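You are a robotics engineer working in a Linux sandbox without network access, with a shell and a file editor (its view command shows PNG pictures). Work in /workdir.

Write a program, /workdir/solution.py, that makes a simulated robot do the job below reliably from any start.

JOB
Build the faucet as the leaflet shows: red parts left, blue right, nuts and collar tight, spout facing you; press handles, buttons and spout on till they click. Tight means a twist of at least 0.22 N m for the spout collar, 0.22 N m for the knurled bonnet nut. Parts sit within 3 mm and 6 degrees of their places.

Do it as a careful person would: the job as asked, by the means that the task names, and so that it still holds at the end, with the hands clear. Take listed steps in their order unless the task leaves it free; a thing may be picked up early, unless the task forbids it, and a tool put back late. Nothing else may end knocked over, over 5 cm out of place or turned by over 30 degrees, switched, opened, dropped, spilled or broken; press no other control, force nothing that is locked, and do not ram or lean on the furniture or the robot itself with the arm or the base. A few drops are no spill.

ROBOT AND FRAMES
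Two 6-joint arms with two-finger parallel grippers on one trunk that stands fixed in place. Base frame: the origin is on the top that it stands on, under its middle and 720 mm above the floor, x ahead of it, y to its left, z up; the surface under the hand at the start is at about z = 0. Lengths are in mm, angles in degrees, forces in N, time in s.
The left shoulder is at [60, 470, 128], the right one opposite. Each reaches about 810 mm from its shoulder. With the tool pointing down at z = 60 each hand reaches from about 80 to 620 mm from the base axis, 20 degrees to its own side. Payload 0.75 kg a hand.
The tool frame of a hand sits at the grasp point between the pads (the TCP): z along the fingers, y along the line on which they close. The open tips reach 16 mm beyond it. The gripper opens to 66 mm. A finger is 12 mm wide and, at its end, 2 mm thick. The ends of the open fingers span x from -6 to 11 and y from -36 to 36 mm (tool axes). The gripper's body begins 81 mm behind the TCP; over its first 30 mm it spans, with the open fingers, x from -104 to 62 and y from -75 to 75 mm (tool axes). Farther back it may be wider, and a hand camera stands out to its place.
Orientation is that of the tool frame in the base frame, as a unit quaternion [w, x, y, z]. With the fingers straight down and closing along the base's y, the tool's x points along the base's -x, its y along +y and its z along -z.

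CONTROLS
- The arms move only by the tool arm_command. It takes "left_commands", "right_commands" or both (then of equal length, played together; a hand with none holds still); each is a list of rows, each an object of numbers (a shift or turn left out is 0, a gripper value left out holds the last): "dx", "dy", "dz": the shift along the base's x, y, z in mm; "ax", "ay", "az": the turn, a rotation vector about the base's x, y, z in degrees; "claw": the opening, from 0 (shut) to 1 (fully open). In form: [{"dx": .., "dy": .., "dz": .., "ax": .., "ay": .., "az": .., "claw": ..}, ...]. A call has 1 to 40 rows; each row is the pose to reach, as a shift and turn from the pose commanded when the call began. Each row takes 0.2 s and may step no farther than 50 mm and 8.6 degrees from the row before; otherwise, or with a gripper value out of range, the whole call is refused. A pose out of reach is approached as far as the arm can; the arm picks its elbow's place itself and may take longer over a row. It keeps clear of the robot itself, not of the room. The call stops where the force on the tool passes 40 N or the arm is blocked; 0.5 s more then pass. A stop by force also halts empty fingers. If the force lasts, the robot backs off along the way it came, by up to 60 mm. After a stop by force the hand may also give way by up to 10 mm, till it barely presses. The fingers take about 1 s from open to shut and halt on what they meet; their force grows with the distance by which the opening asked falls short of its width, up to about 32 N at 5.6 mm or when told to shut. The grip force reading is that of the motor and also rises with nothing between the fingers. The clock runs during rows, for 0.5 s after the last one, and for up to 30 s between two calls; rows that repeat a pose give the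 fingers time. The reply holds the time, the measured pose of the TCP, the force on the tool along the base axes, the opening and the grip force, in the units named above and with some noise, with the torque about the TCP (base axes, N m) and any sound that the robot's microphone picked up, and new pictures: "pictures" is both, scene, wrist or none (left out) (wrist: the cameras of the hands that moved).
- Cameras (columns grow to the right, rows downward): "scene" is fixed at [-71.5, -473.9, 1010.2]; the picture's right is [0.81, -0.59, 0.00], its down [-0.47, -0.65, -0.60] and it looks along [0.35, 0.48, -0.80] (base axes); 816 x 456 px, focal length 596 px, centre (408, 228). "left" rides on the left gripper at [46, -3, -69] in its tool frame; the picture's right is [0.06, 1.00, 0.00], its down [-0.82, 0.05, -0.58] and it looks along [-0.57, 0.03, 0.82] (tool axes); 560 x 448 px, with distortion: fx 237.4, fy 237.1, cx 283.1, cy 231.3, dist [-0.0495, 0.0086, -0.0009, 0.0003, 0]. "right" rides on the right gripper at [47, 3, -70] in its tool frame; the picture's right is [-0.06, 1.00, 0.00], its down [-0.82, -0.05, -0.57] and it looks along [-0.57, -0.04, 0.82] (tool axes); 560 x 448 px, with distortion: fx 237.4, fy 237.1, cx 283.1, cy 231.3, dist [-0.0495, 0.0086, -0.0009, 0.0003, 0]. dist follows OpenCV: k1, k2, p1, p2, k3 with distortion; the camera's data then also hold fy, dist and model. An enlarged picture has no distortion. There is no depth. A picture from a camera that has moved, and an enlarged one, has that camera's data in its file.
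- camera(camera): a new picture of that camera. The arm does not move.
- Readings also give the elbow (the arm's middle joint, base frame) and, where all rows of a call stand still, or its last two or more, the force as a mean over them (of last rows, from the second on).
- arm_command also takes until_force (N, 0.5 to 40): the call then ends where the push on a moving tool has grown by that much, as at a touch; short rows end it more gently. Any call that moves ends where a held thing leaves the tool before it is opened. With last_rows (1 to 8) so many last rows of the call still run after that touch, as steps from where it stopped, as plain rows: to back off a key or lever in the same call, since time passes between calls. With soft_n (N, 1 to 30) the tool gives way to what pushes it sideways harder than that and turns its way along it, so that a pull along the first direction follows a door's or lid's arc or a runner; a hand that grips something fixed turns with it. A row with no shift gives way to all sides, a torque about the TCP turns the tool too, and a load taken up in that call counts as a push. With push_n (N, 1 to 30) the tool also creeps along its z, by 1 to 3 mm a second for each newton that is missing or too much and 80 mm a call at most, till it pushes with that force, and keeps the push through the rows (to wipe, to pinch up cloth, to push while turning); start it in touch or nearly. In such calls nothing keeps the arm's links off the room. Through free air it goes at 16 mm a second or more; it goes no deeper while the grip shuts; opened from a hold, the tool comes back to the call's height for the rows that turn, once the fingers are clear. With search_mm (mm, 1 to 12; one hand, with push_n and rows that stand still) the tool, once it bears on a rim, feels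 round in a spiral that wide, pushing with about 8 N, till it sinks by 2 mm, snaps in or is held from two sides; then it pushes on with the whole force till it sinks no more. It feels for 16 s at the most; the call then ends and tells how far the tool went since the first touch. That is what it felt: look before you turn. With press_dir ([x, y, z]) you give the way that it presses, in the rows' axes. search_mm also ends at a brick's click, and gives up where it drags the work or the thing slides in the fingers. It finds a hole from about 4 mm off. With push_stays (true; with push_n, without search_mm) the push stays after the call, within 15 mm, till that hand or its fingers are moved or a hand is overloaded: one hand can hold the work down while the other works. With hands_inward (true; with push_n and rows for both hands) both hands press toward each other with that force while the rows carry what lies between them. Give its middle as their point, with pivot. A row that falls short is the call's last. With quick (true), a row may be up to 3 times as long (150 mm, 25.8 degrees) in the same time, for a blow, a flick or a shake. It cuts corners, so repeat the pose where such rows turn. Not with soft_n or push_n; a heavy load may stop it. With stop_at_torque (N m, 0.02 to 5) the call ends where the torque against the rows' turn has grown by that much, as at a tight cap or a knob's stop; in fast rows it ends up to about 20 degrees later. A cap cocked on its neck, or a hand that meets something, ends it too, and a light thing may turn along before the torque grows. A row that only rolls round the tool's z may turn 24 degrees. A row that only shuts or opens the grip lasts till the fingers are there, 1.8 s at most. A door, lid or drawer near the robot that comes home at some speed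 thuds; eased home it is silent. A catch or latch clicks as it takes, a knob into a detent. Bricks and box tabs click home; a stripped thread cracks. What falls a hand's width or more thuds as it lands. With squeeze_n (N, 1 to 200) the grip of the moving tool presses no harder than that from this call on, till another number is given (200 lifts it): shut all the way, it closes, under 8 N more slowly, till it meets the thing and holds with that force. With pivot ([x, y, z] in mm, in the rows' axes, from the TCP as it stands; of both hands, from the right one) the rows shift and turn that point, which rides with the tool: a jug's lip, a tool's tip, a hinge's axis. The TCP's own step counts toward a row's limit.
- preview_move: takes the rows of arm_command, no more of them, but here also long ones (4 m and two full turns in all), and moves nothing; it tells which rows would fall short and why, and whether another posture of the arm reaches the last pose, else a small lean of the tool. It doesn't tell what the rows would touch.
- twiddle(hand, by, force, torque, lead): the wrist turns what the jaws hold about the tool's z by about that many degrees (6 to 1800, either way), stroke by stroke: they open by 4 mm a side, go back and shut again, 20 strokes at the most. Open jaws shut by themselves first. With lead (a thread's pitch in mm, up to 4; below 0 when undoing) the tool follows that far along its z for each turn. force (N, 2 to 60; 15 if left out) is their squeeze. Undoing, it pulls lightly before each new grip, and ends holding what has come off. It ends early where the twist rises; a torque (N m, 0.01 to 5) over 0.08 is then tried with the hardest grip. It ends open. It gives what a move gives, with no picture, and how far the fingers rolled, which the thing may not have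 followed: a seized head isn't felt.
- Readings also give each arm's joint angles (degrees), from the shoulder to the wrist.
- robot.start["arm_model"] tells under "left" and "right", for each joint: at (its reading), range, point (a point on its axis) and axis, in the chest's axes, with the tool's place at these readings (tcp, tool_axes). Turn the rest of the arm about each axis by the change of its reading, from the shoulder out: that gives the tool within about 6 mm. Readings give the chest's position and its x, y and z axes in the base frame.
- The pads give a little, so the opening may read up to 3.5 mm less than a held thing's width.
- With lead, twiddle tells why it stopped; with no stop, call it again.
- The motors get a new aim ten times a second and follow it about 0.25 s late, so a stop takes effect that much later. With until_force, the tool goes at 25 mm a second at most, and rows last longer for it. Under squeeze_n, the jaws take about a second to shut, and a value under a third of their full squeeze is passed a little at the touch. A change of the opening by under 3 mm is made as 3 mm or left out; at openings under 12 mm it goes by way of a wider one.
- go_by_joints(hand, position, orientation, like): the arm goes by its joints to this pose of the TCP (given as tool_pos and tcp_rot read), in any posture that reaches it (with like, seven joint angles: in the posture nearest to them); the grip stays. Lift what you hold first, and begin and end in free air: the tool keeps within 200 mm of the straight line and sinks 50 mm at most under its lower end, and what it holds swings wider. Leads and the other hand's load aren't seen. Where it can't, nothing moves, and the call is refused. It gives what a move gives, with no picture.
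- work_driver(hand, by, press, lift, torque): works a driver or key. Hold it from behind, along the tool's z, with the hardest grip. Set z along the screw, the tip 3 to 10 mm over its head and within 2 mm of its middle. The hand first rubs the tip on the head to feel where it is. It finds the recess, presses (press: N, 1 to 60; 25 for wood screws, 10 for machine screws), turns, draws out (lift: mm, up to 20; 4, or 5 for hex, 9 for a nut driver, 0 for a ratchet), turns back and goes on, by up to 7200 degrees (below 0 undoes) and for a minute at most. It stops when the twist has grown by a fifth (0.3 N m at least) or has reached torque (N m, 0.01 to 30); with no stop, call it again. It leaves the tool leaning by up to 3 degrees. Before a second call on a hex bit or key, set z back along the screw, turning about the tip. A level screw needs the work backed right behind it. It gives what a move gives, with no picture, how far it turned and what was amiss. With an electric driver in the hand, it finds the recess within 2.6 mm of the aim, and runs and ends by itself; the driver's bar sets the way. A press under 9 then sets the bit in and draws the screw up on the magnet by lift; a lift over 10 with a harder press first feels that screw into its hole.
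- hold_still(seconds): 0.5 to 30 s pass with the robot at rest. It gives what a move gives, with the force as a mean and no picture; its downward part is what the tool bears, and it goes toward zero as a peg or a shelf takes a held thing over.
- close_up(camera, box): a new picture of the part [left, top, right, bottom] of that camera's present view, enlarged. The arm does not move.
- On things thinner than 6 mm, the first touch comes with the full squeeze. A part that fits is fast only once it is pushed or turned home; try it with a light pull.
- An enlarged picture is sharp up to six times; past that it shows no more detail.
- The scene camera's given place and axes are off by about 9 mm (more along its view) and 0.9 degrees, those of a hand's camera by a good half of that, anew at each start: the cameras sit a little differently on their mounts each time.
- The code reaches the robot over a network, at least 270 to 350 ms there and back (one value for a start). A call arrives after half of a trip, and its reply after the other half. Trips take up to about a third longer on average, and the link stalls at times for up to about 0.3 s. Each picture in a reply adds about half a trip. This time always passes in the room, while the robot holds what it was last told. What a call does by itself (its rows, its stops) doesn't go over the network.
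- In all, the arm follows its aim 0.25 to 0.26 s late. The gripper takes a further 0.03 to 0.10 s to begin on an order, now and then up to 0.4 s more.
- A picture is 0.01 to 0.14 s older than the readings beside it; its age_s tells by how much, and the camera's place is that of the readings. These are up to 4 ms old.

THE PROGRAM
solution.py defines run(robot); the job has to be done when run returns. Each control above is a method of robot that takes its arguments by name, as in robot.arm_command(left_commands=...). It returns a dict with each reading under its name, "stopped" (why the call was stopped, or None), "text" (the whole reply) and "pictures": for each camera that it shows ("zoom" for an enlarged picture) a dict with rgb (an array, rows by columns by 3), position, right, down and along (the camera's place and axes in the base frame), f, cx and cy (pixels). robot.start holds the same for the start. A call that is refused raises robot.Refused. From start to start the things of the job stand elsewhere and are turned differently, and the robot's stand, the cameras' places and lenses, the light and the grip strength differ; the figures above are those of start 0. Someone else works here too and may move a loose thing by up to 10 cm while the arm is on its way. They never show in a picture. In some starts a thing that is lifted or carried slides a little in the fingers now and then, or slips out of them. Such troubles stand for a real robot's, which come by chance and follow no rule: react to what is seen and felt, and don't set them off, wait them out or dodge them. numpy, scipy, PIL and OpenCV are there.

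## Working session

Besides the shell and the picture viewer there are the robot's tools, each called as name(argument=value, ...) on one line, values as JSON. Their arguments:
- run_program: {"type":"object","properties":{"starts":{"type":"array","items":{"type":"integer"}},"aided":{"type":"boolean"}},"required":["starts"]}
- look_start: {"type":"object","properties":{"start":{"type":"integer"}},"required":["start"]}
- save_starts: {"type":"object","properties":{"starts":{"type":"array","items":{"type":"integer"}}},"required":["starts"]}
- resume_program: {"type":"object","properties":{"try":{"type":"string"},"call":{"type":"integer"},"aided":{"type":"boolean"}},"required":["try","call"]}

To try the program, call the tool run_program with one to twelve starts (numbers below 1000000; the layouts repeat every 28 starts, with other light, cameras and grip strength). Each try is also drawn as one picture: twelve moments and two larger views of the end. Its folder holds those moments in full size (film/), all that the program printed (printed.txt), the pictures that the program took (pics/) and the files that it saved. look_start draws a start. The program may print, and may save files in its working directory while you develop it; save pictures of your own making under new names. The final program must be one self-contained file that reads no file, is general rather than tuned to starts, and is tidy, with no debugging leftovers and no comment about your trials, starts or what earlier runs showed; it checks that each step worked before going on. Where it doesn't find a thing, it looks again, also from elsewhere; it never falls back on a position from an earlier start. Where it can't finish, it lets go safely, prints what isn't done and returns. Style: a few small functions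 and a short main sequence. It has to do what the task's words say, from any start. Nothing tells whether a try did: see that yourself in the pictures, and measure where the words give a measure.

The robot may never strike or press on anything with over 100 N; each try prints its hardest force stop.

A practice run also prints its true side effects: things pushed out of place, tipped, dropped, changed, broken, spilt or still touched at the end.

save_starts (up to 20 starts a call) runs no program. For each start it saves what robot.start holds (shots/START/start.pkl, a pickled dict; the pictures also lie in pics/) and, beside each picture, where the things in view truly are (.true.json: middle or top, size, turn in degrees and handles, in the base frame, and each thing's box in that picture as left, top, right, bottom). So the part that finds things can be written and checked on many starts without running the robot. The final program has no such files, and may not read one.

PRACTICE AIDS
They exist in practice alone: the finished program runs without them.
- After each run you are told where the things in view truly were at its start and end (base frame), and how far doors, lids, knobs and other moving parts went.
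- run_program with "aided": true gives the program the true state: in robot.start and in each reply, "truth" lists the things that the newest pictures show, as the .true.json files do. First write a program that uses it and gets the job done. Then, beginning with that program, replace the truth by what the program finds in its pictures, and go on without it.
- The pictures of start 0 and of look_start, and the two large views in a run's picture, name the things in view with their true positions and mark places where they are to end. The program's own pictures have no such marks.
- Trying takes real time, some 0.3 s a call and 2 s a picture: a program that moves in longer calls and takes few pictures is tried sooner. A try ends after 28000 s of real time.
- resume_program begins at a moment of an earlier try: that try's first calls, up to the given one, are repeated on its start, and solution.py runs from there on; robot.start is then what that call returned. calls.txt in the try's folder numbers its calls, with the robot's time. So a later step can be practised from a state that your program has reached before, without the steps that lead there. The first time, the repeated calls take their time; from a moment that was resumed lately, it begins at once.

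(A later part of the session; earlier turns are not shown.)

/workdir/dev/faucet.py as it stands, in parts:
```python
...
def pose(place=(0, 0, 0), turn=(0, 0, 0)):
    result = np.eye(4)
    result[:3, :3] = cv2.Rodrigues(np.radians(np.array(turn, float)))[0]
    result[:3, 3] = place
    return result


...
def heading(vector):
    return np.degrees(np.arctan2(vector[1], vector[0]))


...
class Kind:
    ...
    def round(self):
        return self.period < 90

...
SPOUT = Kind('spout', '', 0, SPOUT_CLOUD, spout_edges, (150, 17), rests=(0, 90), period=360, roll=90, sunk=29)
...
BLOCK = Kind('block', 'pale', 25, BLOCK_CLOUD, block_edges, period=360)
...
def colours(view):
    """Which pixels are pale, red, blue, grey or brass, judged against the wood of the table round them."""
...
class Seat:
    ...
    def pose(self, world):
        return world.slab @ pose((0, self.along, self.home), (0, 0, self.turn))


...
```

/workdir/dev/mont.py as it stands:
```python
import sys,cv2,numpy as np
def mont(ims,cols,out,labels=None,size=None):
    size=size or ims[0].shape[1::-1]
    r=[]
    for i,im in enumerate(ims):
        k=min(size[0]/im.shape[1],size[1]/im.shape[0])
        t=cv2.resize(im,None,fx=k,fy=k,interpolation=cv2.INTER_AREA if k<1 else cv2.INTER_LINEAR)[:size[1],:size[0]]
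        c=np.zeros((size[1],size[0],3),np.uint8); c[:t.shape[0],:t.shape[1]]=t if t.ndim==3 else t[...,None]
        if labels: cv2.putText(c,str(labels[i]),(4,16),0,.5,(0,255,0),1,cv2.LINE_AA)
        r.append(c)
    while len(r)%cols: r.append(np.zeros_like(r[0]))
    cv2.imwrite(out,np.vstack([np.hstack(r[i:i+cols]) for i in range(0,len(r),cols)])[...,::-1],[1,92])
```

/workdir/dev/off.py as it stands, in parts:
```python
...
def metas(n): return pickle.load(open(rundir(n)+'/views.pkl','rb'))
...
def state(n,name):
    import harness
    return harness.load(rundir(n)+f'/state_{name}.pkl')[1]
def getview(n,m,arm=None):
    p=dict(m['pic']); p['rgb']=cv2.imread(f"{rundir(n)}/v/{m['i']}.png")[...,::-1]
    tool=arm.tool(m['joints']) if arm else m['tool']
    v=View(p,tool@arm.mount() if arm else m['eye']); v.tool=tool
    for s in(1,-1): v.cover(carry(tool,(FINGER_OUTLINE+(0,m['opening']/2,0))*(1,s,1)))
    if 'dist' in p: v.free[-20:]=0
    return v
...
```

View /workdir/out/s.jpg

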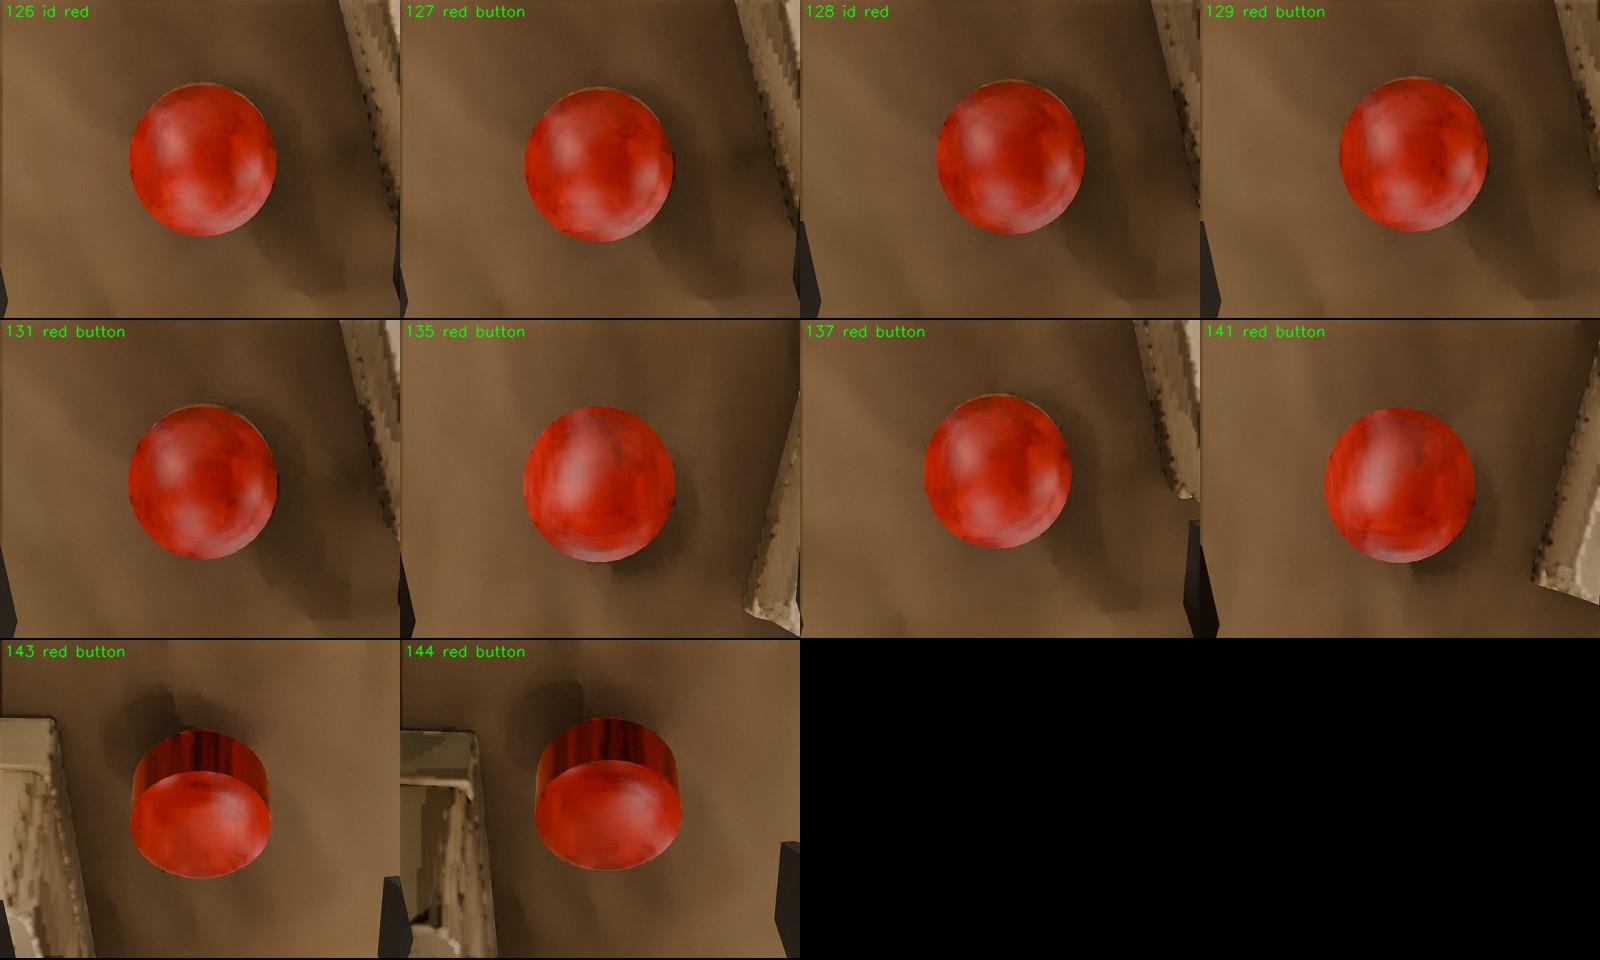

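```bash
cd /workdir; echo 173; dev/lg 051_start173 'SURVEY' 'PLAN|PRINT' 90 | cut -c1-150; dev/lg 051_start173 'PLAN spout' 'PLAN|PRINT|TOOK|DRAW|LOWER|settle|slide|measure' 32 | cut -c1-190; echo 172;  dev/lg 051_start172 'PLAN spout' 'PLAN|PRINT|TOOK|DRAW|LOWER|slide|measure' 52 | cut -c1-190
```

```text
173
[115] PLAN deck plate [ 59.36 211.47 0.19] left True cost 7.1 lean 0 [232.26 112.56 50. ] tilts 0>0 0.6s
[148] PLAN collar [449. 464.87 0.22] left True cost 0.7 lean 0 [232.26 112.56 62. ] tilts 1>0 0.9s
[233] PLAN red cartridge [ 216.44 -244.39 0.14] right False cost 7.0 lean 0 [120. -20. 0.] tilts 1>0 12.1s
[261] PLAN red cartridge [120.17 -20.58 0. ] left True cost 0.6 lean 0 [232.25 212.56 52. ] tilts 0>0 1.4s
[293] PLAN blue cartridge [ 423.44 -227.01 0.05] right True cost 1.7 lean 0 [232.27 12.56 52. ] tilts 0>0 0.5s
[322] PLAN nut [299.22 607.14 0.08] left True cost 1.8 lean 0 [232.25 212.56 62.5 ] tilts 0>0 0.8s
[423] PLAN nut [222.84 472.45 0.02] left True cost 5.9 lean 12 [232.27 12.56 62.5 ] tilts 0>0 3.1s
[515] PLAN dome [354.45 476.35 0.04] left True cost 1.6 lean 0 [232.25 212.56 62. ] tilts 0>0 0.4s
[553] PLAN dome [388.55 176.14 0.09] left True cost 2.1 lean 0 [232.27 12.56 62. ] tilts 0>0 0.2s
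[590] PLAN handle [391.61 -12.78 0.04] left True cost 4.3 lean 12 [232.25 212.56 96. ] tilts 0>0 0.6s
[592] PRINT Trying again: the handle is not where it was seen.
[596] PLAN handle [400.67 70.32 0.04] left True cost 1.1 lean 0 [232.25 212.56 96. ] tilts 0>0 0.1s
[624] PLAN handle [ 76.7 -87.58 0.02] right True cost 5.8 lean 12 [232.27 12.56 96. ] tilts 0>0 1.0s
[660] PLAN red button [ 303.05 -364.66 0. ] right False cost 10.2 lean 0 [ 120. -100. 0.] tilts 0>0 24.0s
[689] PLAN red button [121.13 -99.2 0. ] left True cost 3.8 lean 12 [232.25 212.56 123. ] tilts 0>0 2.5s
[726] PLAN blue button [346.63 54.05 0. ] left True cost 1.5 lean 0 [232.27 12.56 123. ] tilts 0>0 1.0s
[797] PLAN spout [ 328.76 -178.29 8.8 ] right False cost 8.7 lean 0 [ 328.76 -178.29 8.8 ] tilts 1>1 1.5s
[814] PLAN spout [ 330.8 -178.75 12.61] right True cost 6.5 lean 40 [232.26 112.56 61. ] tilts 1>0 0.4s
[797] PLAN spout [ 328.76 -178.29 8.8 ] right False cost 8.7 lean 0 [ 328.76 -178.29 8.8 ] tilts 1>1 1.5s
[799] measure v 172 spout [6. 6. 0.5 0.3 0.3 0.3] share 0.61 104 moved [ 1.09 0.42 0.94 -0.12 -0.27 0.27]
[802] settle 3 [-0.3 0.01 -0.28 0.18 0.12 -0.01]
[803] measure v 173 spout [2. 2. 0.5 0.3 0.3 0.1] share 0.65 109 moved [-0.64 0.59 1.61 0.02 0.14 -0.24]
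[804] slide [ -0.31 2.12 -73.55] miss [ 2.74 -1.52 -1.54 -0.41 0.11 -0.13] F [3.1 1.3 3.8]
[805] slide [-2.78 1.63 -3.46] miss [-2.04 -0.39 1.13 -0.13 -0.16 -0.04] F [9.1 9.3 2.5]
[806] TOOK spout open 17.1 gf 33.3 F [1.2 1.8 0.3] [ 47. 7. 93. -1. 79. 116.]
[810] slide [0.12 0.1 8. ] miss [-0.93 -0.98 -2.03 0.22 -0.2 -0.1 ] F [ 0.4 0.3 -6.3]
[811] slide [ 2.13 1.97 79.46] miss [ 0.5 1.14 -1.3 -0.15 0.13 0.04] F [-7. -8.5 -7.1]
[812] slide [-0.19 -0.88 21.29] miss [ 0.12 0.35 -0.76 -0.15 0.13 0.05] F [-9. -8.6 -7.6]
[814] measure v 174 spout [4. 4. 1.5 0.7 0.7 7. ] share 0.60 123 moved [ 1.59 -1.46 1.27 -0.21 0.01 0.16]
[814] PLAN spout [ 330.8 -178.75 12.61] right True cost 6.5 lean 40 [232.26 112.56 61. ] tilts 1>0 0.4s
[817] measure v 175 spout [6. 6. 0.5 0.3 0.3 0.3] share 0.58 122 moved [ 1.79 0.05 -2.13 -0.14 0.06 0.37]
[820] settle 3 [ 0.8 0.5 -1.31 -0.3 0.06 -0.18]
[821] measure v 176 spout [2. 2. 0.5 0.3 0.3 0.1] share 0.49 96 moved [ 0.14 -0.25 -1.12 0.02 -0.22 0.17]
[822] slide [ 18.74 -17.14 -30.43] miss [-0.77 0.35 -1.08 -0.27 -0.18 0.22] F [0.2 1.9 4.8]
[823] slide [ 3.27 -2.39 -2.74] miss [-0.51 0.27 -0.04 -0.21 -0.22 -0.17] F [0. 1.7 4.1]
[824] TOOK spout open 17.1 gf 33.3 F [0.3 2.7 6.2] [ 66. 16. 97. -42. 81. 115.]
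[824] DRAW
[825] slide [-1.31 -2.36 0.05] miss [ 0.61 0.32 -0.17 -0.27 0.34 -0.04] F [ 4.2 12.3 -1.4]
[826] slide [-0.61 -0.32 22.17] miss [ 0.43 -1.3 -3.26 -0.08 0.22 -0.19] F [ 1.1 1.2 -8. ]
[827] slide [-0.43 1.3 -7.74] miss [ 0.33 -1.34 0.59 0.02 -0.05 -0.24] F [0.4 2.5 2. ]
[828] slide [-0.33 1.34 22.41] miss [ 1.21 -0.31 0.17 0.13 -0.23 0.09] F [ 1. 0.5 -9.1]
[829] slide [ 0. 0. 22.83] miss [-0.91 -0.33 0.4 0.07 -0.03 -0.03] F [ 1. 0.6 -7.8]
[830] measure v 177 spout [1.5 0.7 2. 0.2 2. 0.1] share 0.54 57 moved [-0.53 1.03 -0.01 0.08 -0.46 0.25]
[830] measure v 177 spout [1.5 0.7 2. 0.2 2. 0.1] share 0.50 53 moved [-0.02 0.39 -0.2 -0.07 -0.73 -0.06]
[830] measure v 177 spout [1.5 0.7 2. 0.2 2. 0.1] share 0.53 57 moved [ 0.1 0.49 4.14 -0.23 -0.93 -0.04]
[830] measure v 177 spout [1.5 0.7 2. 0.2 2. 0.1] share 0.37 44 moved [ 2.31 -2.76 3.99 -0.83 -0.52 0.12]
[830] measure v 177 spout [1.5 0.7 2. 0.2 2. 0.1] share 0.54 58 moved [ 0.08 0.54 -5.74 -0.22 -0.89 -0.16]
[830] measure v 177 spout [1.5 0.7 2. 0.2 2. 0.1] share 0.47 51 moved [-2.17 2. -8.21 0.76 0.81 0.18]
[830] measure v 177 spout [1.5 0.7 2. 0.2 2. 0.1] share 0.36 39 moved [ -3.49 3.39 -11.42 1.66 1.7 -0.02]
[830] measure v 177 spout [1.5 0.7 2. 0.2 2. 0.1] share 0.27 27 moved [ 0.04 -0.9 -4.17 0.68 1.51 0.01]
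172
[746] PLAN spout [ 458.18 -547.11 8.59] right True cost 1.8 lean 0 [ 283.96 -243.39 61. ] tilts 2>0 0.1s
[748] measure v 137 spout [6. 6. 0.5 0.3 0.3 0.3] share 0.65 118 moved [-0.56 -0.35 1.08 -0.22 0.38 -0.33]
[752] measure v 138 spout [2. 2. 0.5 0.3 0.3 0.1] share 0.67 117 moved [ 0.15 0.51 0.78 -0.28 0.03 0.1 ]
[753] slide [ 0.47 3.15 -76.91] miss [ 0.54 -1.45 -2.4 -0.11 0.43 0.23] F [ 0.9 -0.5 4.3]
[754] slide [-0.54 1.55 -2.6 ] miss [ 0.46 0.27 -2.05 0.25 0.25 0.25] F [11.6 -1.7 2.8]
[755] TOOK spout open 17.2 gf 32.9 F [12.4 -3.3 2.5] [-12. 10. 89. 3. 80. 87.]
[755] DRAW
[756] slide [-0.06 3. 0.1 ] miss [ 0.26 -0.33 0.02 0.16 0.27 -0.13] F [13. -3.5 1.1]
[757] slide [-0.26 0.33 21.98] miss [-0.54 0.19 -1.04 -0.15 0.23 -0.18] F [ 1.2 0.6 -8.7]
[758] slide [ 0.54 -0.19 -9.96] miss [ 0.68 -0.19 -2.24 -0.24 0.25 0.24] F [-3.6 -0.2 -2. ]
[759] slide [-0.68 0.19 -8.76] miss [ 0.07 -0.43 -0.17 0.07 0.29 0.09] F [ 6.6 -1.5 4. ]
[762] slide [ 0.03 -0.06 8. ] miss [ 0.48 0.72 4.24 -0.16 -0.78 0.01] F [ 0.9 -0.5 -5.7]
[763] slide [-0.19 -1.31 73.21] miss [-0.21 0.47 -2.8 -0.03 0.32 -0.1 ] F [-10.3 1.6 -5.9]
[764] slide [ 0.28 -0.62 22.8 ] miss [ 0.1 -0.01 0.85 -0.12 -0.08 0.22] F [-11. 1.9 -7.7]
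[764] PRINT Trying again: the spout binds in its hole.
[766] measure v 139 spout [4. 4. 1.5 0.7 0.7 7. ] share 0.65 173 moved [-0.15 -0.37 -1.3 0.33 -0.38 0.55]
[766] PLAN spout [ 457.62 -547.32 9.13] right True cost 7.1 lean 30 [ 283.96 -243.39 61. ] tilts 2>0 0.8s
[769] measure v 140 spout [6. 6. 0.5 0.3 0.3 0.3] share 0.64 93 moved [ 0.14 -0.2 0.51 -0.06 0.04 0.05]
[773] measure v 141 spout [2. 2. 0.5 0.3 0.3 0.1] share 0.74 104 moved [-0.15 0.31 -0.25 0.16 0.1 0. ]
[774] slide [-19.17 -5.32 -35.3 ] miss [-0.03 1.36 0.74 0.35 -0.25 0.01] F [16.5 -1.6 0.8]
[775] slide [-2.29 -2.12 -5.1 ] miss [ 0.1 -0.41 -0.15 -0.34 -0.35 -0.27] F [15.2 -1.9 1.5]
[776] TOOK spout open 17.2 gf 32.5 F [16.4 -1.4 0.5] [ -6. 29. 72. -11. 104. 153.]
[776] DRAW
[777] slide [0.37 3.03 0.04] miss [-0.72 -0.43 -0.29 0.13 0.36 -0.23] F [-2.3 -1.1 -0.3]
[778] slide [ 0.72 0.43 22.29] miss [ 1.09 -0.13 -0.49 0.27 0.33 0.09] F [-2. -1. -9.]
[779] slide [ -1.09 0.13 -10.51] miss [-0.66 -0.08 -0.61 -0.14 -0.29 -0.04] F [15.9 -1.4 -0.4]
[780] slide [ 0.66 0.08 -10.39] miss [-0.62 -0.14 2.21 -0.11 0.02 0.2 ] F [1.5 0.6 3.5]
[783] slide [3.69 1.5 6.94] miss [ 0.66 -0.56 0.91 -0.02 -0.5 -0.07] F [-13.4 0.7 -2.5]
[784] slide [18.7 8.46 35.52] miss [ 0.11 -0.88 -0.77 -0.18 0.16 0.01] F [-15.4 0.7 -3.9]
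[785] slide [ 9.11 4.64 18.11] miss [ 0.02 0.42 0.28 -0.14 0.26 -0.12] F [-16.6 1.1 -6.3]
[785] PRINT Trying again: the spout binds in its hole.
[788] measure v 142 spout [4. 4. 1.5 0.7 0.7 7. ] share 0.60 159 moved [ 2.52 -1.83 1.25 -0.13 -0.48 -0.97]
[788] PLAN spout [ 460.14 -549.04 10.64] right True cost 7.8 lean 0 [ 283.96 -243.39 61. ] tilts 2>0 2.4s
[790] measure v 143 spout [6. 6. 0.5 0.3 0.3 0.3] share 0.67 131 moved [-0.39 1.45 -0.25 0.19 0.24 0.26]
[794] measure v 144 spout [2. 2. 0.5 0.3 0.3 0.1] share 0.67 113 moved [ 0.14 0.07 0.17 -0.1 0.03 -0.03]
[795] slide [ 1. 2.1 -74.66] miss [ 1.18 -1.66 -1.69 -0.04 0.17 -0.03] F [1.7 0.1 4.9]
[796] slide [-1.14 1.8 -3.3 ] miss [ 0.11 1.78 1.48 -0.11 -0.12 0.05] F [12.8 -2. 2.3]
[797] TOOK spout open 17.2 gf 33.0 F [ 3.6 -0.4 -0.4] [-13. 9. 89. 3. 80. 87.]
[797] DRAW
[798] slide [1.1 4.03 0.11] miss [-0.46 -1. 0.96 0.06 -0.08 0.03] F [-2.1 0.4 -4. ]
[799] slide [ 0.46 1. 21.04] miss [-0.37 -0.48 -2.87 -0.05 0.35 -0.15] F [ 1.7 -0.9 -8.9]
[800] slide [ 0.37 0.48 -8.13] miss [-0.55 -0.17 3.2 -0.23 -0.02 -0.14] F [ 9.5 -2.3 2. ]
[801] slide [ 0.55 0.17 19.8 ] miss [ 0.43 0.19 -2.2 -0.25 -0.12 0.04] F [ 2.1 -0.5 -7.9]
[802] slide [ 0. 0. 25.21] miss [-0.32 0.78 3.05 -0.1 -0.49 0.08] F [-2.6 0.6 -8.2]
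[803] measure v 145 spout [1.5 0.7 2. 0.2 2. 0.1] share 0.65 72 moved [-0.13 1.53 -0.63 0.39 -0.05 0.01]
[806] measure v 146 spout [1.5 0.7 2. 0.2 2. 0.1] share 0.83 90 moved [ 0.69 -0.03 0.49 -0.01 -0.3 0. ]
[809] LOWER from [ 0.38 0.32 31.5 0.15 -0.1 0. ] [ 45. -8. 94. 2. 93. -134.]
[810] slide [-0.1 0.09 -6. ] miss [-0.1 -0.39 -0.68 0.01 0.04 0.09] F [6.1 6.3 3.4]
[811] slide [ 0.1 0.39 -6. ] miss [-0.19 -0.59 0.51 -0.06 -0.03 0.08] F [4.9 6.4 3.3]
[812] slide [ 0.19 0.59 -6. ] miss [ 0.25 0.22 0.7 -0.07 -0.32 -0.33] F [4.6 4.8 2.2]
[813] slide [-0.25 -0.22 -5.99] miss [-0.06 -0.07 0.39 -0.14 -0.11 -0.34] F [3.2 4.7 3.1]
[814] slide [ 0.06 0.07 -6. ] miss [ 0.5 -0.47 0.66 0.08 -0.03 0.26] F [3.9 4.8 1.8]
```

```bash
cd /workdir; dev/lg 051_start173 'PLAN blue button' 'PLAN|PRINT|TOOK|DRAW|LOWER|press|measure|SCAN|IDENT|SNAP' 36 | cut -c1-190; cat > /tmp/c4.py <<'EOF'
from off import *
import sys
for n in ['surveyed']+[str(i) for i in range(13)]:
    w=state(sys.argv[1],n); print(n,[(t.kind.name,t.pose[:3,3].round().tolist(),round(heading(t.pose[:,0]))) for t in w.things if t.kind in(BLOCK,SPOUT)])
EOF
dev/py /tmp/c4.py 51:173 | sed -n '1p;12,14p'
```

```text
[726] PLAN blue button [346.63 54.05 0. ] left True cost 1.5 lean 0 [232.27 12.56 123. ] tilts 0>0 1.0s
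[729] measure v 147 blue button [6. 6. 0.5 0.3 0.3 0. ] share 0.78 45 moved [ 0.74 -1.21 1.58 -0.21 0.18 0. ]
[733] measure v 148 blue button [2. 2. 0.5 0.3 0.3 0. ] share 0.81 47 moved [-0.24 1.23 -1.15 0.12 0.28 -0. ]
[736] TOOK blue button open 19.4 gf 32.8 F [-2.6 2.6 4.4] [-54. 37. 74. -3. 69. -39.]
[738] measure v 149 blue button [1.5 0.7 2. 0.2 2. 0. ] share 0.97 32 moved [ 0.03 0.86 -0.07 0.03 0.16 -0. ]
[740] measure v 150 blue button [1.5 0.7 2. 0.2 2. 0. ] share 0.94 31 moved [ 0.03 -0.04 0.05 -0.26 -0.11 0. ]
[743] LOWER from [ 0.07 0.37 7.37 -0.06 0.14 -0.13] [-68. 28. 63. -3. 89. -23.]
[744] LOWER to [ 0.38 -0.66 -0.69 0.2 0.03 -0.14] 
[745] press 12 2s went [-0.01 0.42 -1.7 -0.43 -0.27 -0.01] open 19.4 gf 32.7 F [ 1.2 -3.4 15. ] {'heard': 'snap'}
[746] press 1 1s went [ 0.01 -0. 0.01 0.28 0.11 0.1 ] open 19.4 gf 33.0 F [-3. 9.3 -2.5]
[750] SNAP 11
[752] SCAN left [290.38 71.76 287.51] [-59.06 7.55 70.62 -2.71 81.73 1.33] sees 36 wall -605 missing ['block']
[755] SCAN right [ 277.1 -289.9 284.05] [ 40.48 -0.32 82.08 -2.41 118.94 1.17] sees 108 wall -605 missing ['block']
[758] SCAN left [276.32 290.32 291.18] [-38.95 -1.27 81.17 -2.52 119.4 0.83] sees 107 wall -605 missing ['block']
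[761] SCAN right [ 350.88 -223.96 286.21] [ 40.96 6.13 71.01 -2.4 103.06 1.76] sees 57 wall -605 missing ['block']
[764] SCAN left [229.94 410.83 284.48] [-18.73 -20.36 101.86 -2.31 118.19 0.97] sees 106 wall -605 missing ['block']
[766] SCAN right [ 251.07 -141.19 287.58] [ 60.55 5.59 71.45 -2.4 102.47 -68.55] sees 53 wall -605 missing ['block']
[769] SCAN left [199.63 584.33 292.81] [ 40.39 -45.95 115.99 -2.87 88.77 140.17] sees 93 wall -605 missing ['block']
[771] SCAN right [ 323.62 -377.75 290.86] [ 20.11 -14.23 93.02 -2.4 100.42 1.1 ] sees 76 wall -605 missing ['block']
[773] SCAN right [ 341.15 -468.59 286.95] [ 0.9 -0.95 82.09 -2.1 118.85 1.49] sees 87 wall -605 missing ['block']
[775] SCAN left [492.37 313.21 288.46] [-19.13 25.59 41.1 -2.6 112.9 140.97] sees 51 wall -605 missing ['block']
[778] SCAN right [ 250.01 -138.82 288.52] [ 60.82 6.18 70.5 -2.3 103.13 1.51] sees 66 wall -605 missing ['block']
[781] SCAN left [494.88 313.61 290.13] [-19. 7.75 69.94 -2.54 81.82 1. ] sees 6 wall -605 missing ['block']
[784] SCAN right [ 203.16 -226.28 288.92] [ 60.26 -0.86 81.44 -2.28 118.71 140.96] sees 37 wall -605 missing ['block']
[787] SCAN left [128.28 92.68 291.39] [-79.07 5.98 69.71 -2.2 103.4 70.73] sees 41 wall -605 missing ['block']
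[789] SCAN left [412.86 177.95 286.37] [-38.87 7.27 71.15 -2.41 81.78 140.82] sees 51 wall -605 missing ['block']
[792] SCAN left [138.93 14.45 292.77] [-79.5 27.54 36.93 -2.1 115.34 0.89] sees 51 wall -605 missing []
[795] measure v 170 spout [4. 4. 1.5 0.7 0.7 7. ] share 0.65 170 moved [ 0.54 -1.44 -2. -0.88 -0.23 -1.98]
[797] measure v 171 spout [4. 4. 1.5 0.7 0.7 7. ] share 0.65 171 moved [-0.77 -0.26 -0.4 -0.09 0.07 0.06]
[797] PLAN spout [ 328.76 -178.29 8.8 ] right False cost 8.7 lean 0 [ 328.76 -178.29 8.8 ] tilts 1>1 1.5s
[799] measure v 172 spout [6. 6. 0.5 0.3 0.3 0.3] share 0.61 104 moved [ 1.09 0.42 0.94 -0.12 -0.27 0.27]
[803] measure v 173 spout [2. 2. 0.5 0.3 0.3 0.1] share 0.65 109 moved [-0.64 0.59 1.61 0.02 0.14 -0.24]
[806] TOOK spout open 17.1 gf 33.3 F [1.2 1.8 0.3] [ 47. 7. 93. -1. 79. 116.]
[808] press 1 1s went [-0.11 0.48 -0.02 -0.2 -0.07 0.63] open 17.1 gf 32.7 F [-3. -3.2 3.9]
[814] measure v 174 spout [4. 4. 1.5 0.7 0.7 7. ] share 0.60 123 moved [ 1.59 -1.46 1.27 -0.21 0.01 0.16]
[814] PLAN spout [ 330.8 -178.75 12.61] right True cost 6.5 lean 40 [232.26 112.56 61. ] tilts 1>0 0.4s
surveyed []
10 []
11 []
12 [('block', [253.0, -210.0, 1.0], 24), ('spout', [236.0, 113.0, 61.0], -180)]
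```

View /workdir/runs/051_start173/film.png

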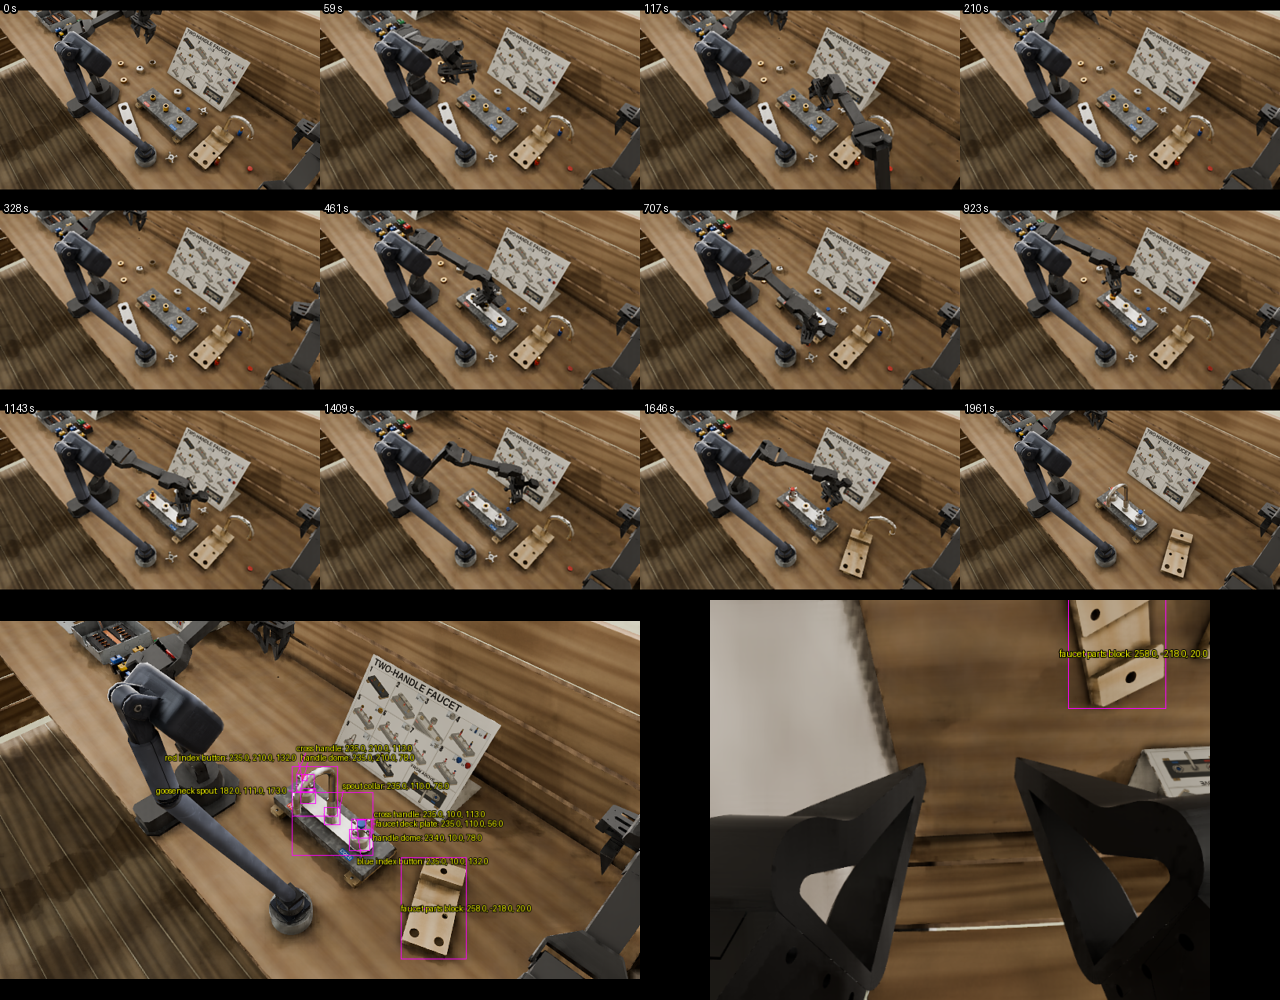

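```bash
cd /workdir; dev/lg 051_start173 '' 'SCAN|IDENT' 44 | cut -c1-190; cat > /tmp/c5.py <<'EOF'
from off import *
r=sys.argv[1]; M=metas(r); ims=[];names=[]
for m in [m for m in M if m['tag']=='scan' and 'dist' in m['pic']][:int(sys.argv[2])]:
    v=getview(r,m); im=v.rgb.astype(np.uint8).copy(); c=colours(v); ims+=[im.copy()]; im[c['pale']]=(255,0,255); ims.append(im); names+=[m['i']]*2
mont(ims,4,'out/s.jpg',names,(400,320))
EOF
dev/py /tmp/c5.py 51:173 8
```

```text
[27] SCAN right [ 254.51 -140.5 286.14] [ 60.46 5.72 71.28 -2. 102.9 141.16] sees 74 wall -605 missing ['deck plate', 'red cartridge', 'blue cartridge', 'red button', 'blue button', 'nut', '
[64] SCAN right [ 279.53 -289.87 286.25] [ 40.08 -0.31 81.47 -2.27 118.84 0.69] sees 82 wall -605 missing ['block', 'deck plate', 'blue cartridge', 'blue button', 'nut', 'collar', 'dome']
[70] SCAN left [233.57 407.9 289.84] [-19.02 -19.56 100.08 -2.51 118.88 0.48] sees 72 wall -605 missing ['block', 'deck plate', 'blue cartridge', 'blue button', 'nut', 'dome']
[76] SCAN left [276.03 288.95 289.65] [-39.1 -1.25 81.42 -2.7 119.04 1.3 ] sees 81 wall -605 missing ['block', 'blue cartridge']
[80] SCAN right [ 351.5 -228.22 287.92] [ 40.41 6.03 70.81 -2.4 103.76 1.3 ] sees 72 wall -605 missing ['block']
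[83] SCAN left [231.69 527.82 286.07] [ 19.76 -20.33 101.46 -3.02 118.27 -0.65] sees 77 wall -605 missing ['block']
[85] SCAN right [ 252.3 -140.49 287.01] [ 60.45 6.19 70.78 -2.4 103.03 1.14] sees 42 wall -605 missing ['block']
[87] SCAN right [ 109.36 -196.31 290.7 ] [ 80.43 -1.59 81.99 -2.29 119.01 1.13] sees 70 wall -605 missing ['block']
[89] SCAN right [ 238.74 -469.36 291.62] [ 1.06 -20.3 100.61 -2.32 119.38 1.55] sees 112 wall -605 missing ['block']
[92] SCAN left [323.88 375.47 289.72] [-19.26 -27.29 106.18 -2.11 80.31 140.84] sees 65 wall -605 missing ['block']
[94] SCAN left [418.86 335.54 290.06] [-19.72 -8.01 88.92 -2.63 78.49 139.87] sees 46 wall -605 missing ['block']
[96] SCAN left [287.81 71.13 290.21] [-59.38 7.21 70.64 -2.71 81.65 140.82] sees 50 wall -605 missing ['block']
[100] SCAN right [289.98 -71.26 289.59] [ 60.43 25.7 41.35 -1.7 112.26 141.12] sees 43 wall -605 missing ['block']
[103] SCAN right [ 411.94 -175.67 290.12] [ 40.56 7.23 71.19 -2.29 81.08 -138.74] sees 60 wall -605 missing ['block']
[107] SCAN left [326.15 374.44 287.47] [-18.95 -0.87 81.5 -2.62 119.07 0.74] sees 76 wall -605 missing ['block']
[111] SCAN right [126.54 -96.56 290.42] [ 80.48 5.79 70.64 -2.2 103.38 -138.73] sees 36 wall -605 missing ['block']
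[115] SCAN left [241.1 469.79 286.86] [ 0.66 -19.82 101.07 -2.58 118.95 0.65] sees 84 wall -605 missing ['block']
[596] SCAN left [289.71 71.62 291.69] [-59.1 7.23 70.37 -2.8 81.7 0.59] sees 44 wall -605 missing ['block']
[752] SCAN left [290.38 71.76 287.51] [-59.06 7.55 70.62 -2.71 81.73 1.33] sees 36 wall -605 missing ['block']
[755] SCAN right [ 277.1 -289.9 284.05] [ 40.48 -0.32 82.08 -2.41 118.94 1.17] sees 108 wall -605 missing ['block']
[758] SCAN left [276.32 290.32 291.18] [-38.95 -1.27 81.17 -2.52 119.4 0.83] sees 107 wall -605 missing ['block']
[761] SCAN right [ 350.88 -223.96 286.21] [ 40.96 6.13 71.01 -2.4 103.06 1.76] sees 57 wall -605 missing ['block']
[764] SCAN left [229.94 410.83 284.48] [-18.73 -20.36 101.86 -2.31 118.19 0.97] sees 106 wall -605 missing ['block']
[766] SCAN right [ 251.07 -141.19 287.58] [ 60.55 5.59 71.45 -2.4 102.47 -68.55] sees 53 wall -605 missing ['block']
[769] SCAN left [199.63 584.33 292.81] [ 40.39 -45.95 115.99 -2.87 88.77 140.17] sees 93 wall -605 missing ['block']
[771] SCAN right [ 323.62 -377.75 290.86] [ 20.11 -14.23 93.02 -2.4 100.42 1.1 ] sees 76 wall -605 missing ['block']
[773] SCAN right [ 341.15 -468.59 286.95] [ 0.9 -0.95 82.09 -2.1 118.85 1.49] sees 87 wall -605 missing ['block']
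[775] SCAN left [492.37 313.21 288.46] [-19.13 25.59 41.1 -2.6 112.9 140.97] sees 51 wall -605 missing ['block']
[778] SCAN right [ 250.01 -138.82 288.52] [ 60.82 6.18 70.5 -2.3 103.13 1.51] sees 66 wall -605 missing ['block']
[781] SCAN left [494.88 313.61 290.13] [-19. 7.75 69.94 -2.54 81.82 1. ] sees 6 wall -605 missing ['block']
[784] SCAN right [ 203.16 -226.28 288.92] [ 60.26 -0.86 81.44 -2.28 118.71 140.96] sees 37 wall -605 missing ['block']
[787] SCAN left [128.28 92.68 291.39] [-79.07 5.98 69.71 -2.2 103.4 70.73] sees 41 wall -605 missing ['block']
[789] SCAN left [412.86 177.95 286.37] [-38.87 7.27 71.15 -2.41 81.78 140.82] sees 51 wall -605 missing ['block']
[792] SCAN left [138.93 14.45 292.77] [-79.5 27.54 36.93 -2.1 115.34 0.89] sees 51 wall -605 missing []
```

View /workdir/out/s.jpg

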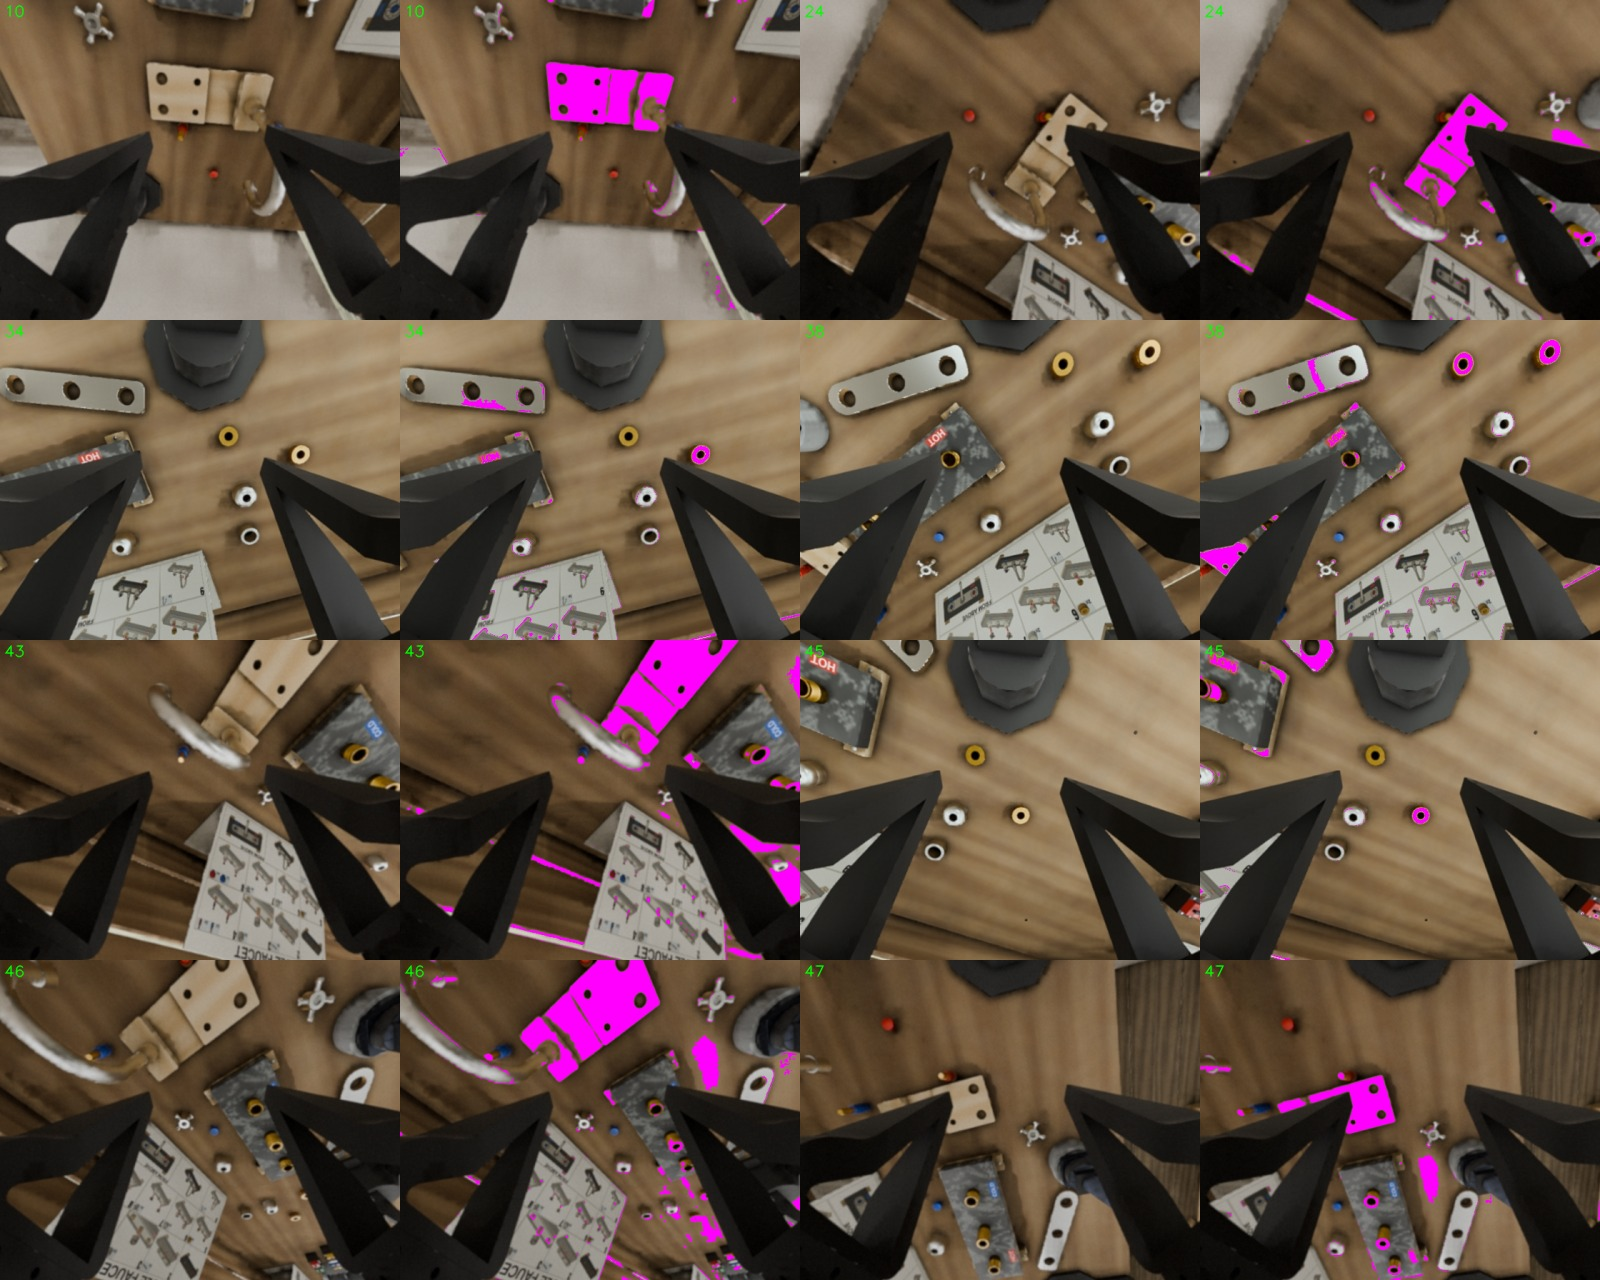

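```bash
cd /workdir; grep -a -E "IDENT|SCAN" runs/051_start173/dbg.txt | grep -a -E "pale|SCAN" | head -30 | cut -c1-150
```

```text
[27 92s]   IDENT v 11 pale [ 268.16 -174.95] -> ('block', 0, array([ 269., -176.,    3.])) lock0:0.51/36 7.2s
[27 92s] SCAN right [ 254.51 -140.5   286.14] [ 60.46   5.72  71.28  -2.   102.9  141.16] sees 74 wall -605 missing ['deck plate', 'red cartridge', 'b
[64 218s] SCAN right [ 279.53 -289.87  286.25] [ 40.08  -0.31  81.47  -2.27 118.84   0.69] sees 82 wall -605 missing ['block', 'deck plate', 'blue car
[70 235s] SCAN left [233.57 407.9  289.84] [-19.02 -19.56 100.08  -2.51 118.88   0.48] sees 72 wall -605 missing ['block', 'deck plate', 'blue cartrid
[76 243s] SCAN left [276.03 288.95 289.65] [-39.1   -1.25  81.42  -2.7  119.04   1.3 ] sees 81 wall -605 missing ['block', 'blue cartridge']
[80 255s] SCAN right [ 351.5  -228.22  287.92] [ 40.41   6.03  70.81  -2.4  103.76   1.3 ] sees 72 wall -605 missing ['block']
[83 262s] SCAN left [231.69 527.82 286.07] [ 19.76 -20.33 101.46  -3.02 118.27  -0.65] sees 77 wall -605 missing ['block']
[85 267s] SCAN right [ 252.3  -140.49  287.01] [ 60.45   6.19  70.78  -2.4  103.03   1.14] sees 42 wall -605 missing ['block']
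[87 271s] SCAN right [ 109.36 -196.31  290.7 ] [ 80.43  -1.59  81.99  -2.29 119.01   1.13] sees 70 wall -605 missing ['block']
[89 277s] SCAN right [ 238.74 -469.36  291.62] [  1.06 -20.3  100.61  -2.32 119.38   1.55] sees 112 wall -605 missing ['block']
[92 287s] SCAN left [323.88 375.47 289.72] [-19.26 -27.29 106.18  -2.11  80.31 140.84] sees 65 wall -605 missing ['block']
[94 290s] SCAN left [418.86 335.54 290.06] [-19.72  -8.01  88.92  -2.63  78.49 139.87] sees 46 wall -605 missing ['block']
[96 295s] SCAN left [287.81  71.13 290.21] [-59.38   7.21  70.64  -2.71  81.65 140.82] sees 50 wall -605 missing ['block']
[100 309s] SCAN right [289.98 -71.26 289.59] [ 60.43  25.7   41.35  -1.7  112.26 141.12] sees 43 wall -605 missing ['block']
[103 321s] SCAN right [ 411.94 -175.67  290.12] [  40.56    7.23   71.19   -2.29   81.08 -138.74] sees 60 wall -605 missing ['block']
[107 333s] SCAN left [326.15 374.44 287.47] [-18.95  -0.87  81.5   -2.62 119.07   0.74] sees 76 wall -605 missing ['block']
[111 345s] SCAN right [126.54 -96.56 290.42] [  80.48    5.79   70.64   -2.2   103.38 -138.73] sees 36 wall -605 missing ['block']
[115 358s] SCAN left [241.1  469.79 286.86] [  0.66 -19.82 101.07  -2.58 118.95   0.65] sees 84 wall -605 missing ['block']
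[596 1385s] SCAN left [289.71  71.62 291.69] [-59.1    7.23  70.37  -2.8   81.7    0.59] sees 44 wall -605 missing ['block']
[752 1681s] SCAN left [290.38  71.76 287.51] [-59.06   7.55  70.62  -2.71  81.73   1.33] sees 36 wall -605 missing ['block']
[755 1689s] SCAN right [ 277.1  -289.9   284.05] [ 40.48  -0.32  82.08  -2.41 118.94   1.17] sees 108 wall -605 missing ['block']
[758 1696s] SCAN left [276.32 290.32 291.18] [-38.95  -1.27  81.17  -2.52 119.4    0.83] sees 107 wall -605 missing ['block']
[761 1702s] SCAN right [ 350.88 -223.96  286.21] [ 40.96   6.13  71.01  -2.4  103.06   1.76] sees 57 wall -605 missing ['block']
[764 1709s] SCAN left [229.94 410.83 284.48] [-18.73 -20.36 101.86  -2.31 118.19   0.97] sees 106 wall -605 missing ['block']
[766 1715s] SCAN right [ 251.07 -141.19  287.58] [ 60.55   5.59  71.45  -2.4  102.47 -68.55] sees 53 wall -605 missing ['block']
[769 1727s] SCAN left [199.63 584.33 292.81] [ 40.39 -45.95 115.99  -2.87  88.77 140.17] sees 93 wall -605 missing ['block']
[771 1730s] SCAN right [ 323.62 -377.75  290.86] [ 20.11 -14.23  93.02  -2.4  100.42   1.1 ] sees 76 wall -605 missing ['block']
[773 1733s] SCAN right [ 341.15 -468.59  286.95] [  0.9   -0.95  82.09  -2.1  118.85   1.49] sees 87 wall -605 missing ['block']
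[775 1740s] SCAN left [492.37 313.21 288.46] [-19.13  25.59  41.1   -2.6  112.9  140.97] sees 51 wall -605 missing ['block']
[778 1751s] SCAN right [ 250.01 -138.82  288.52] [ 60.82   6.18  70.5   -2.3  103.13   1.51] sees 66 wall -605 missing ['block']
```

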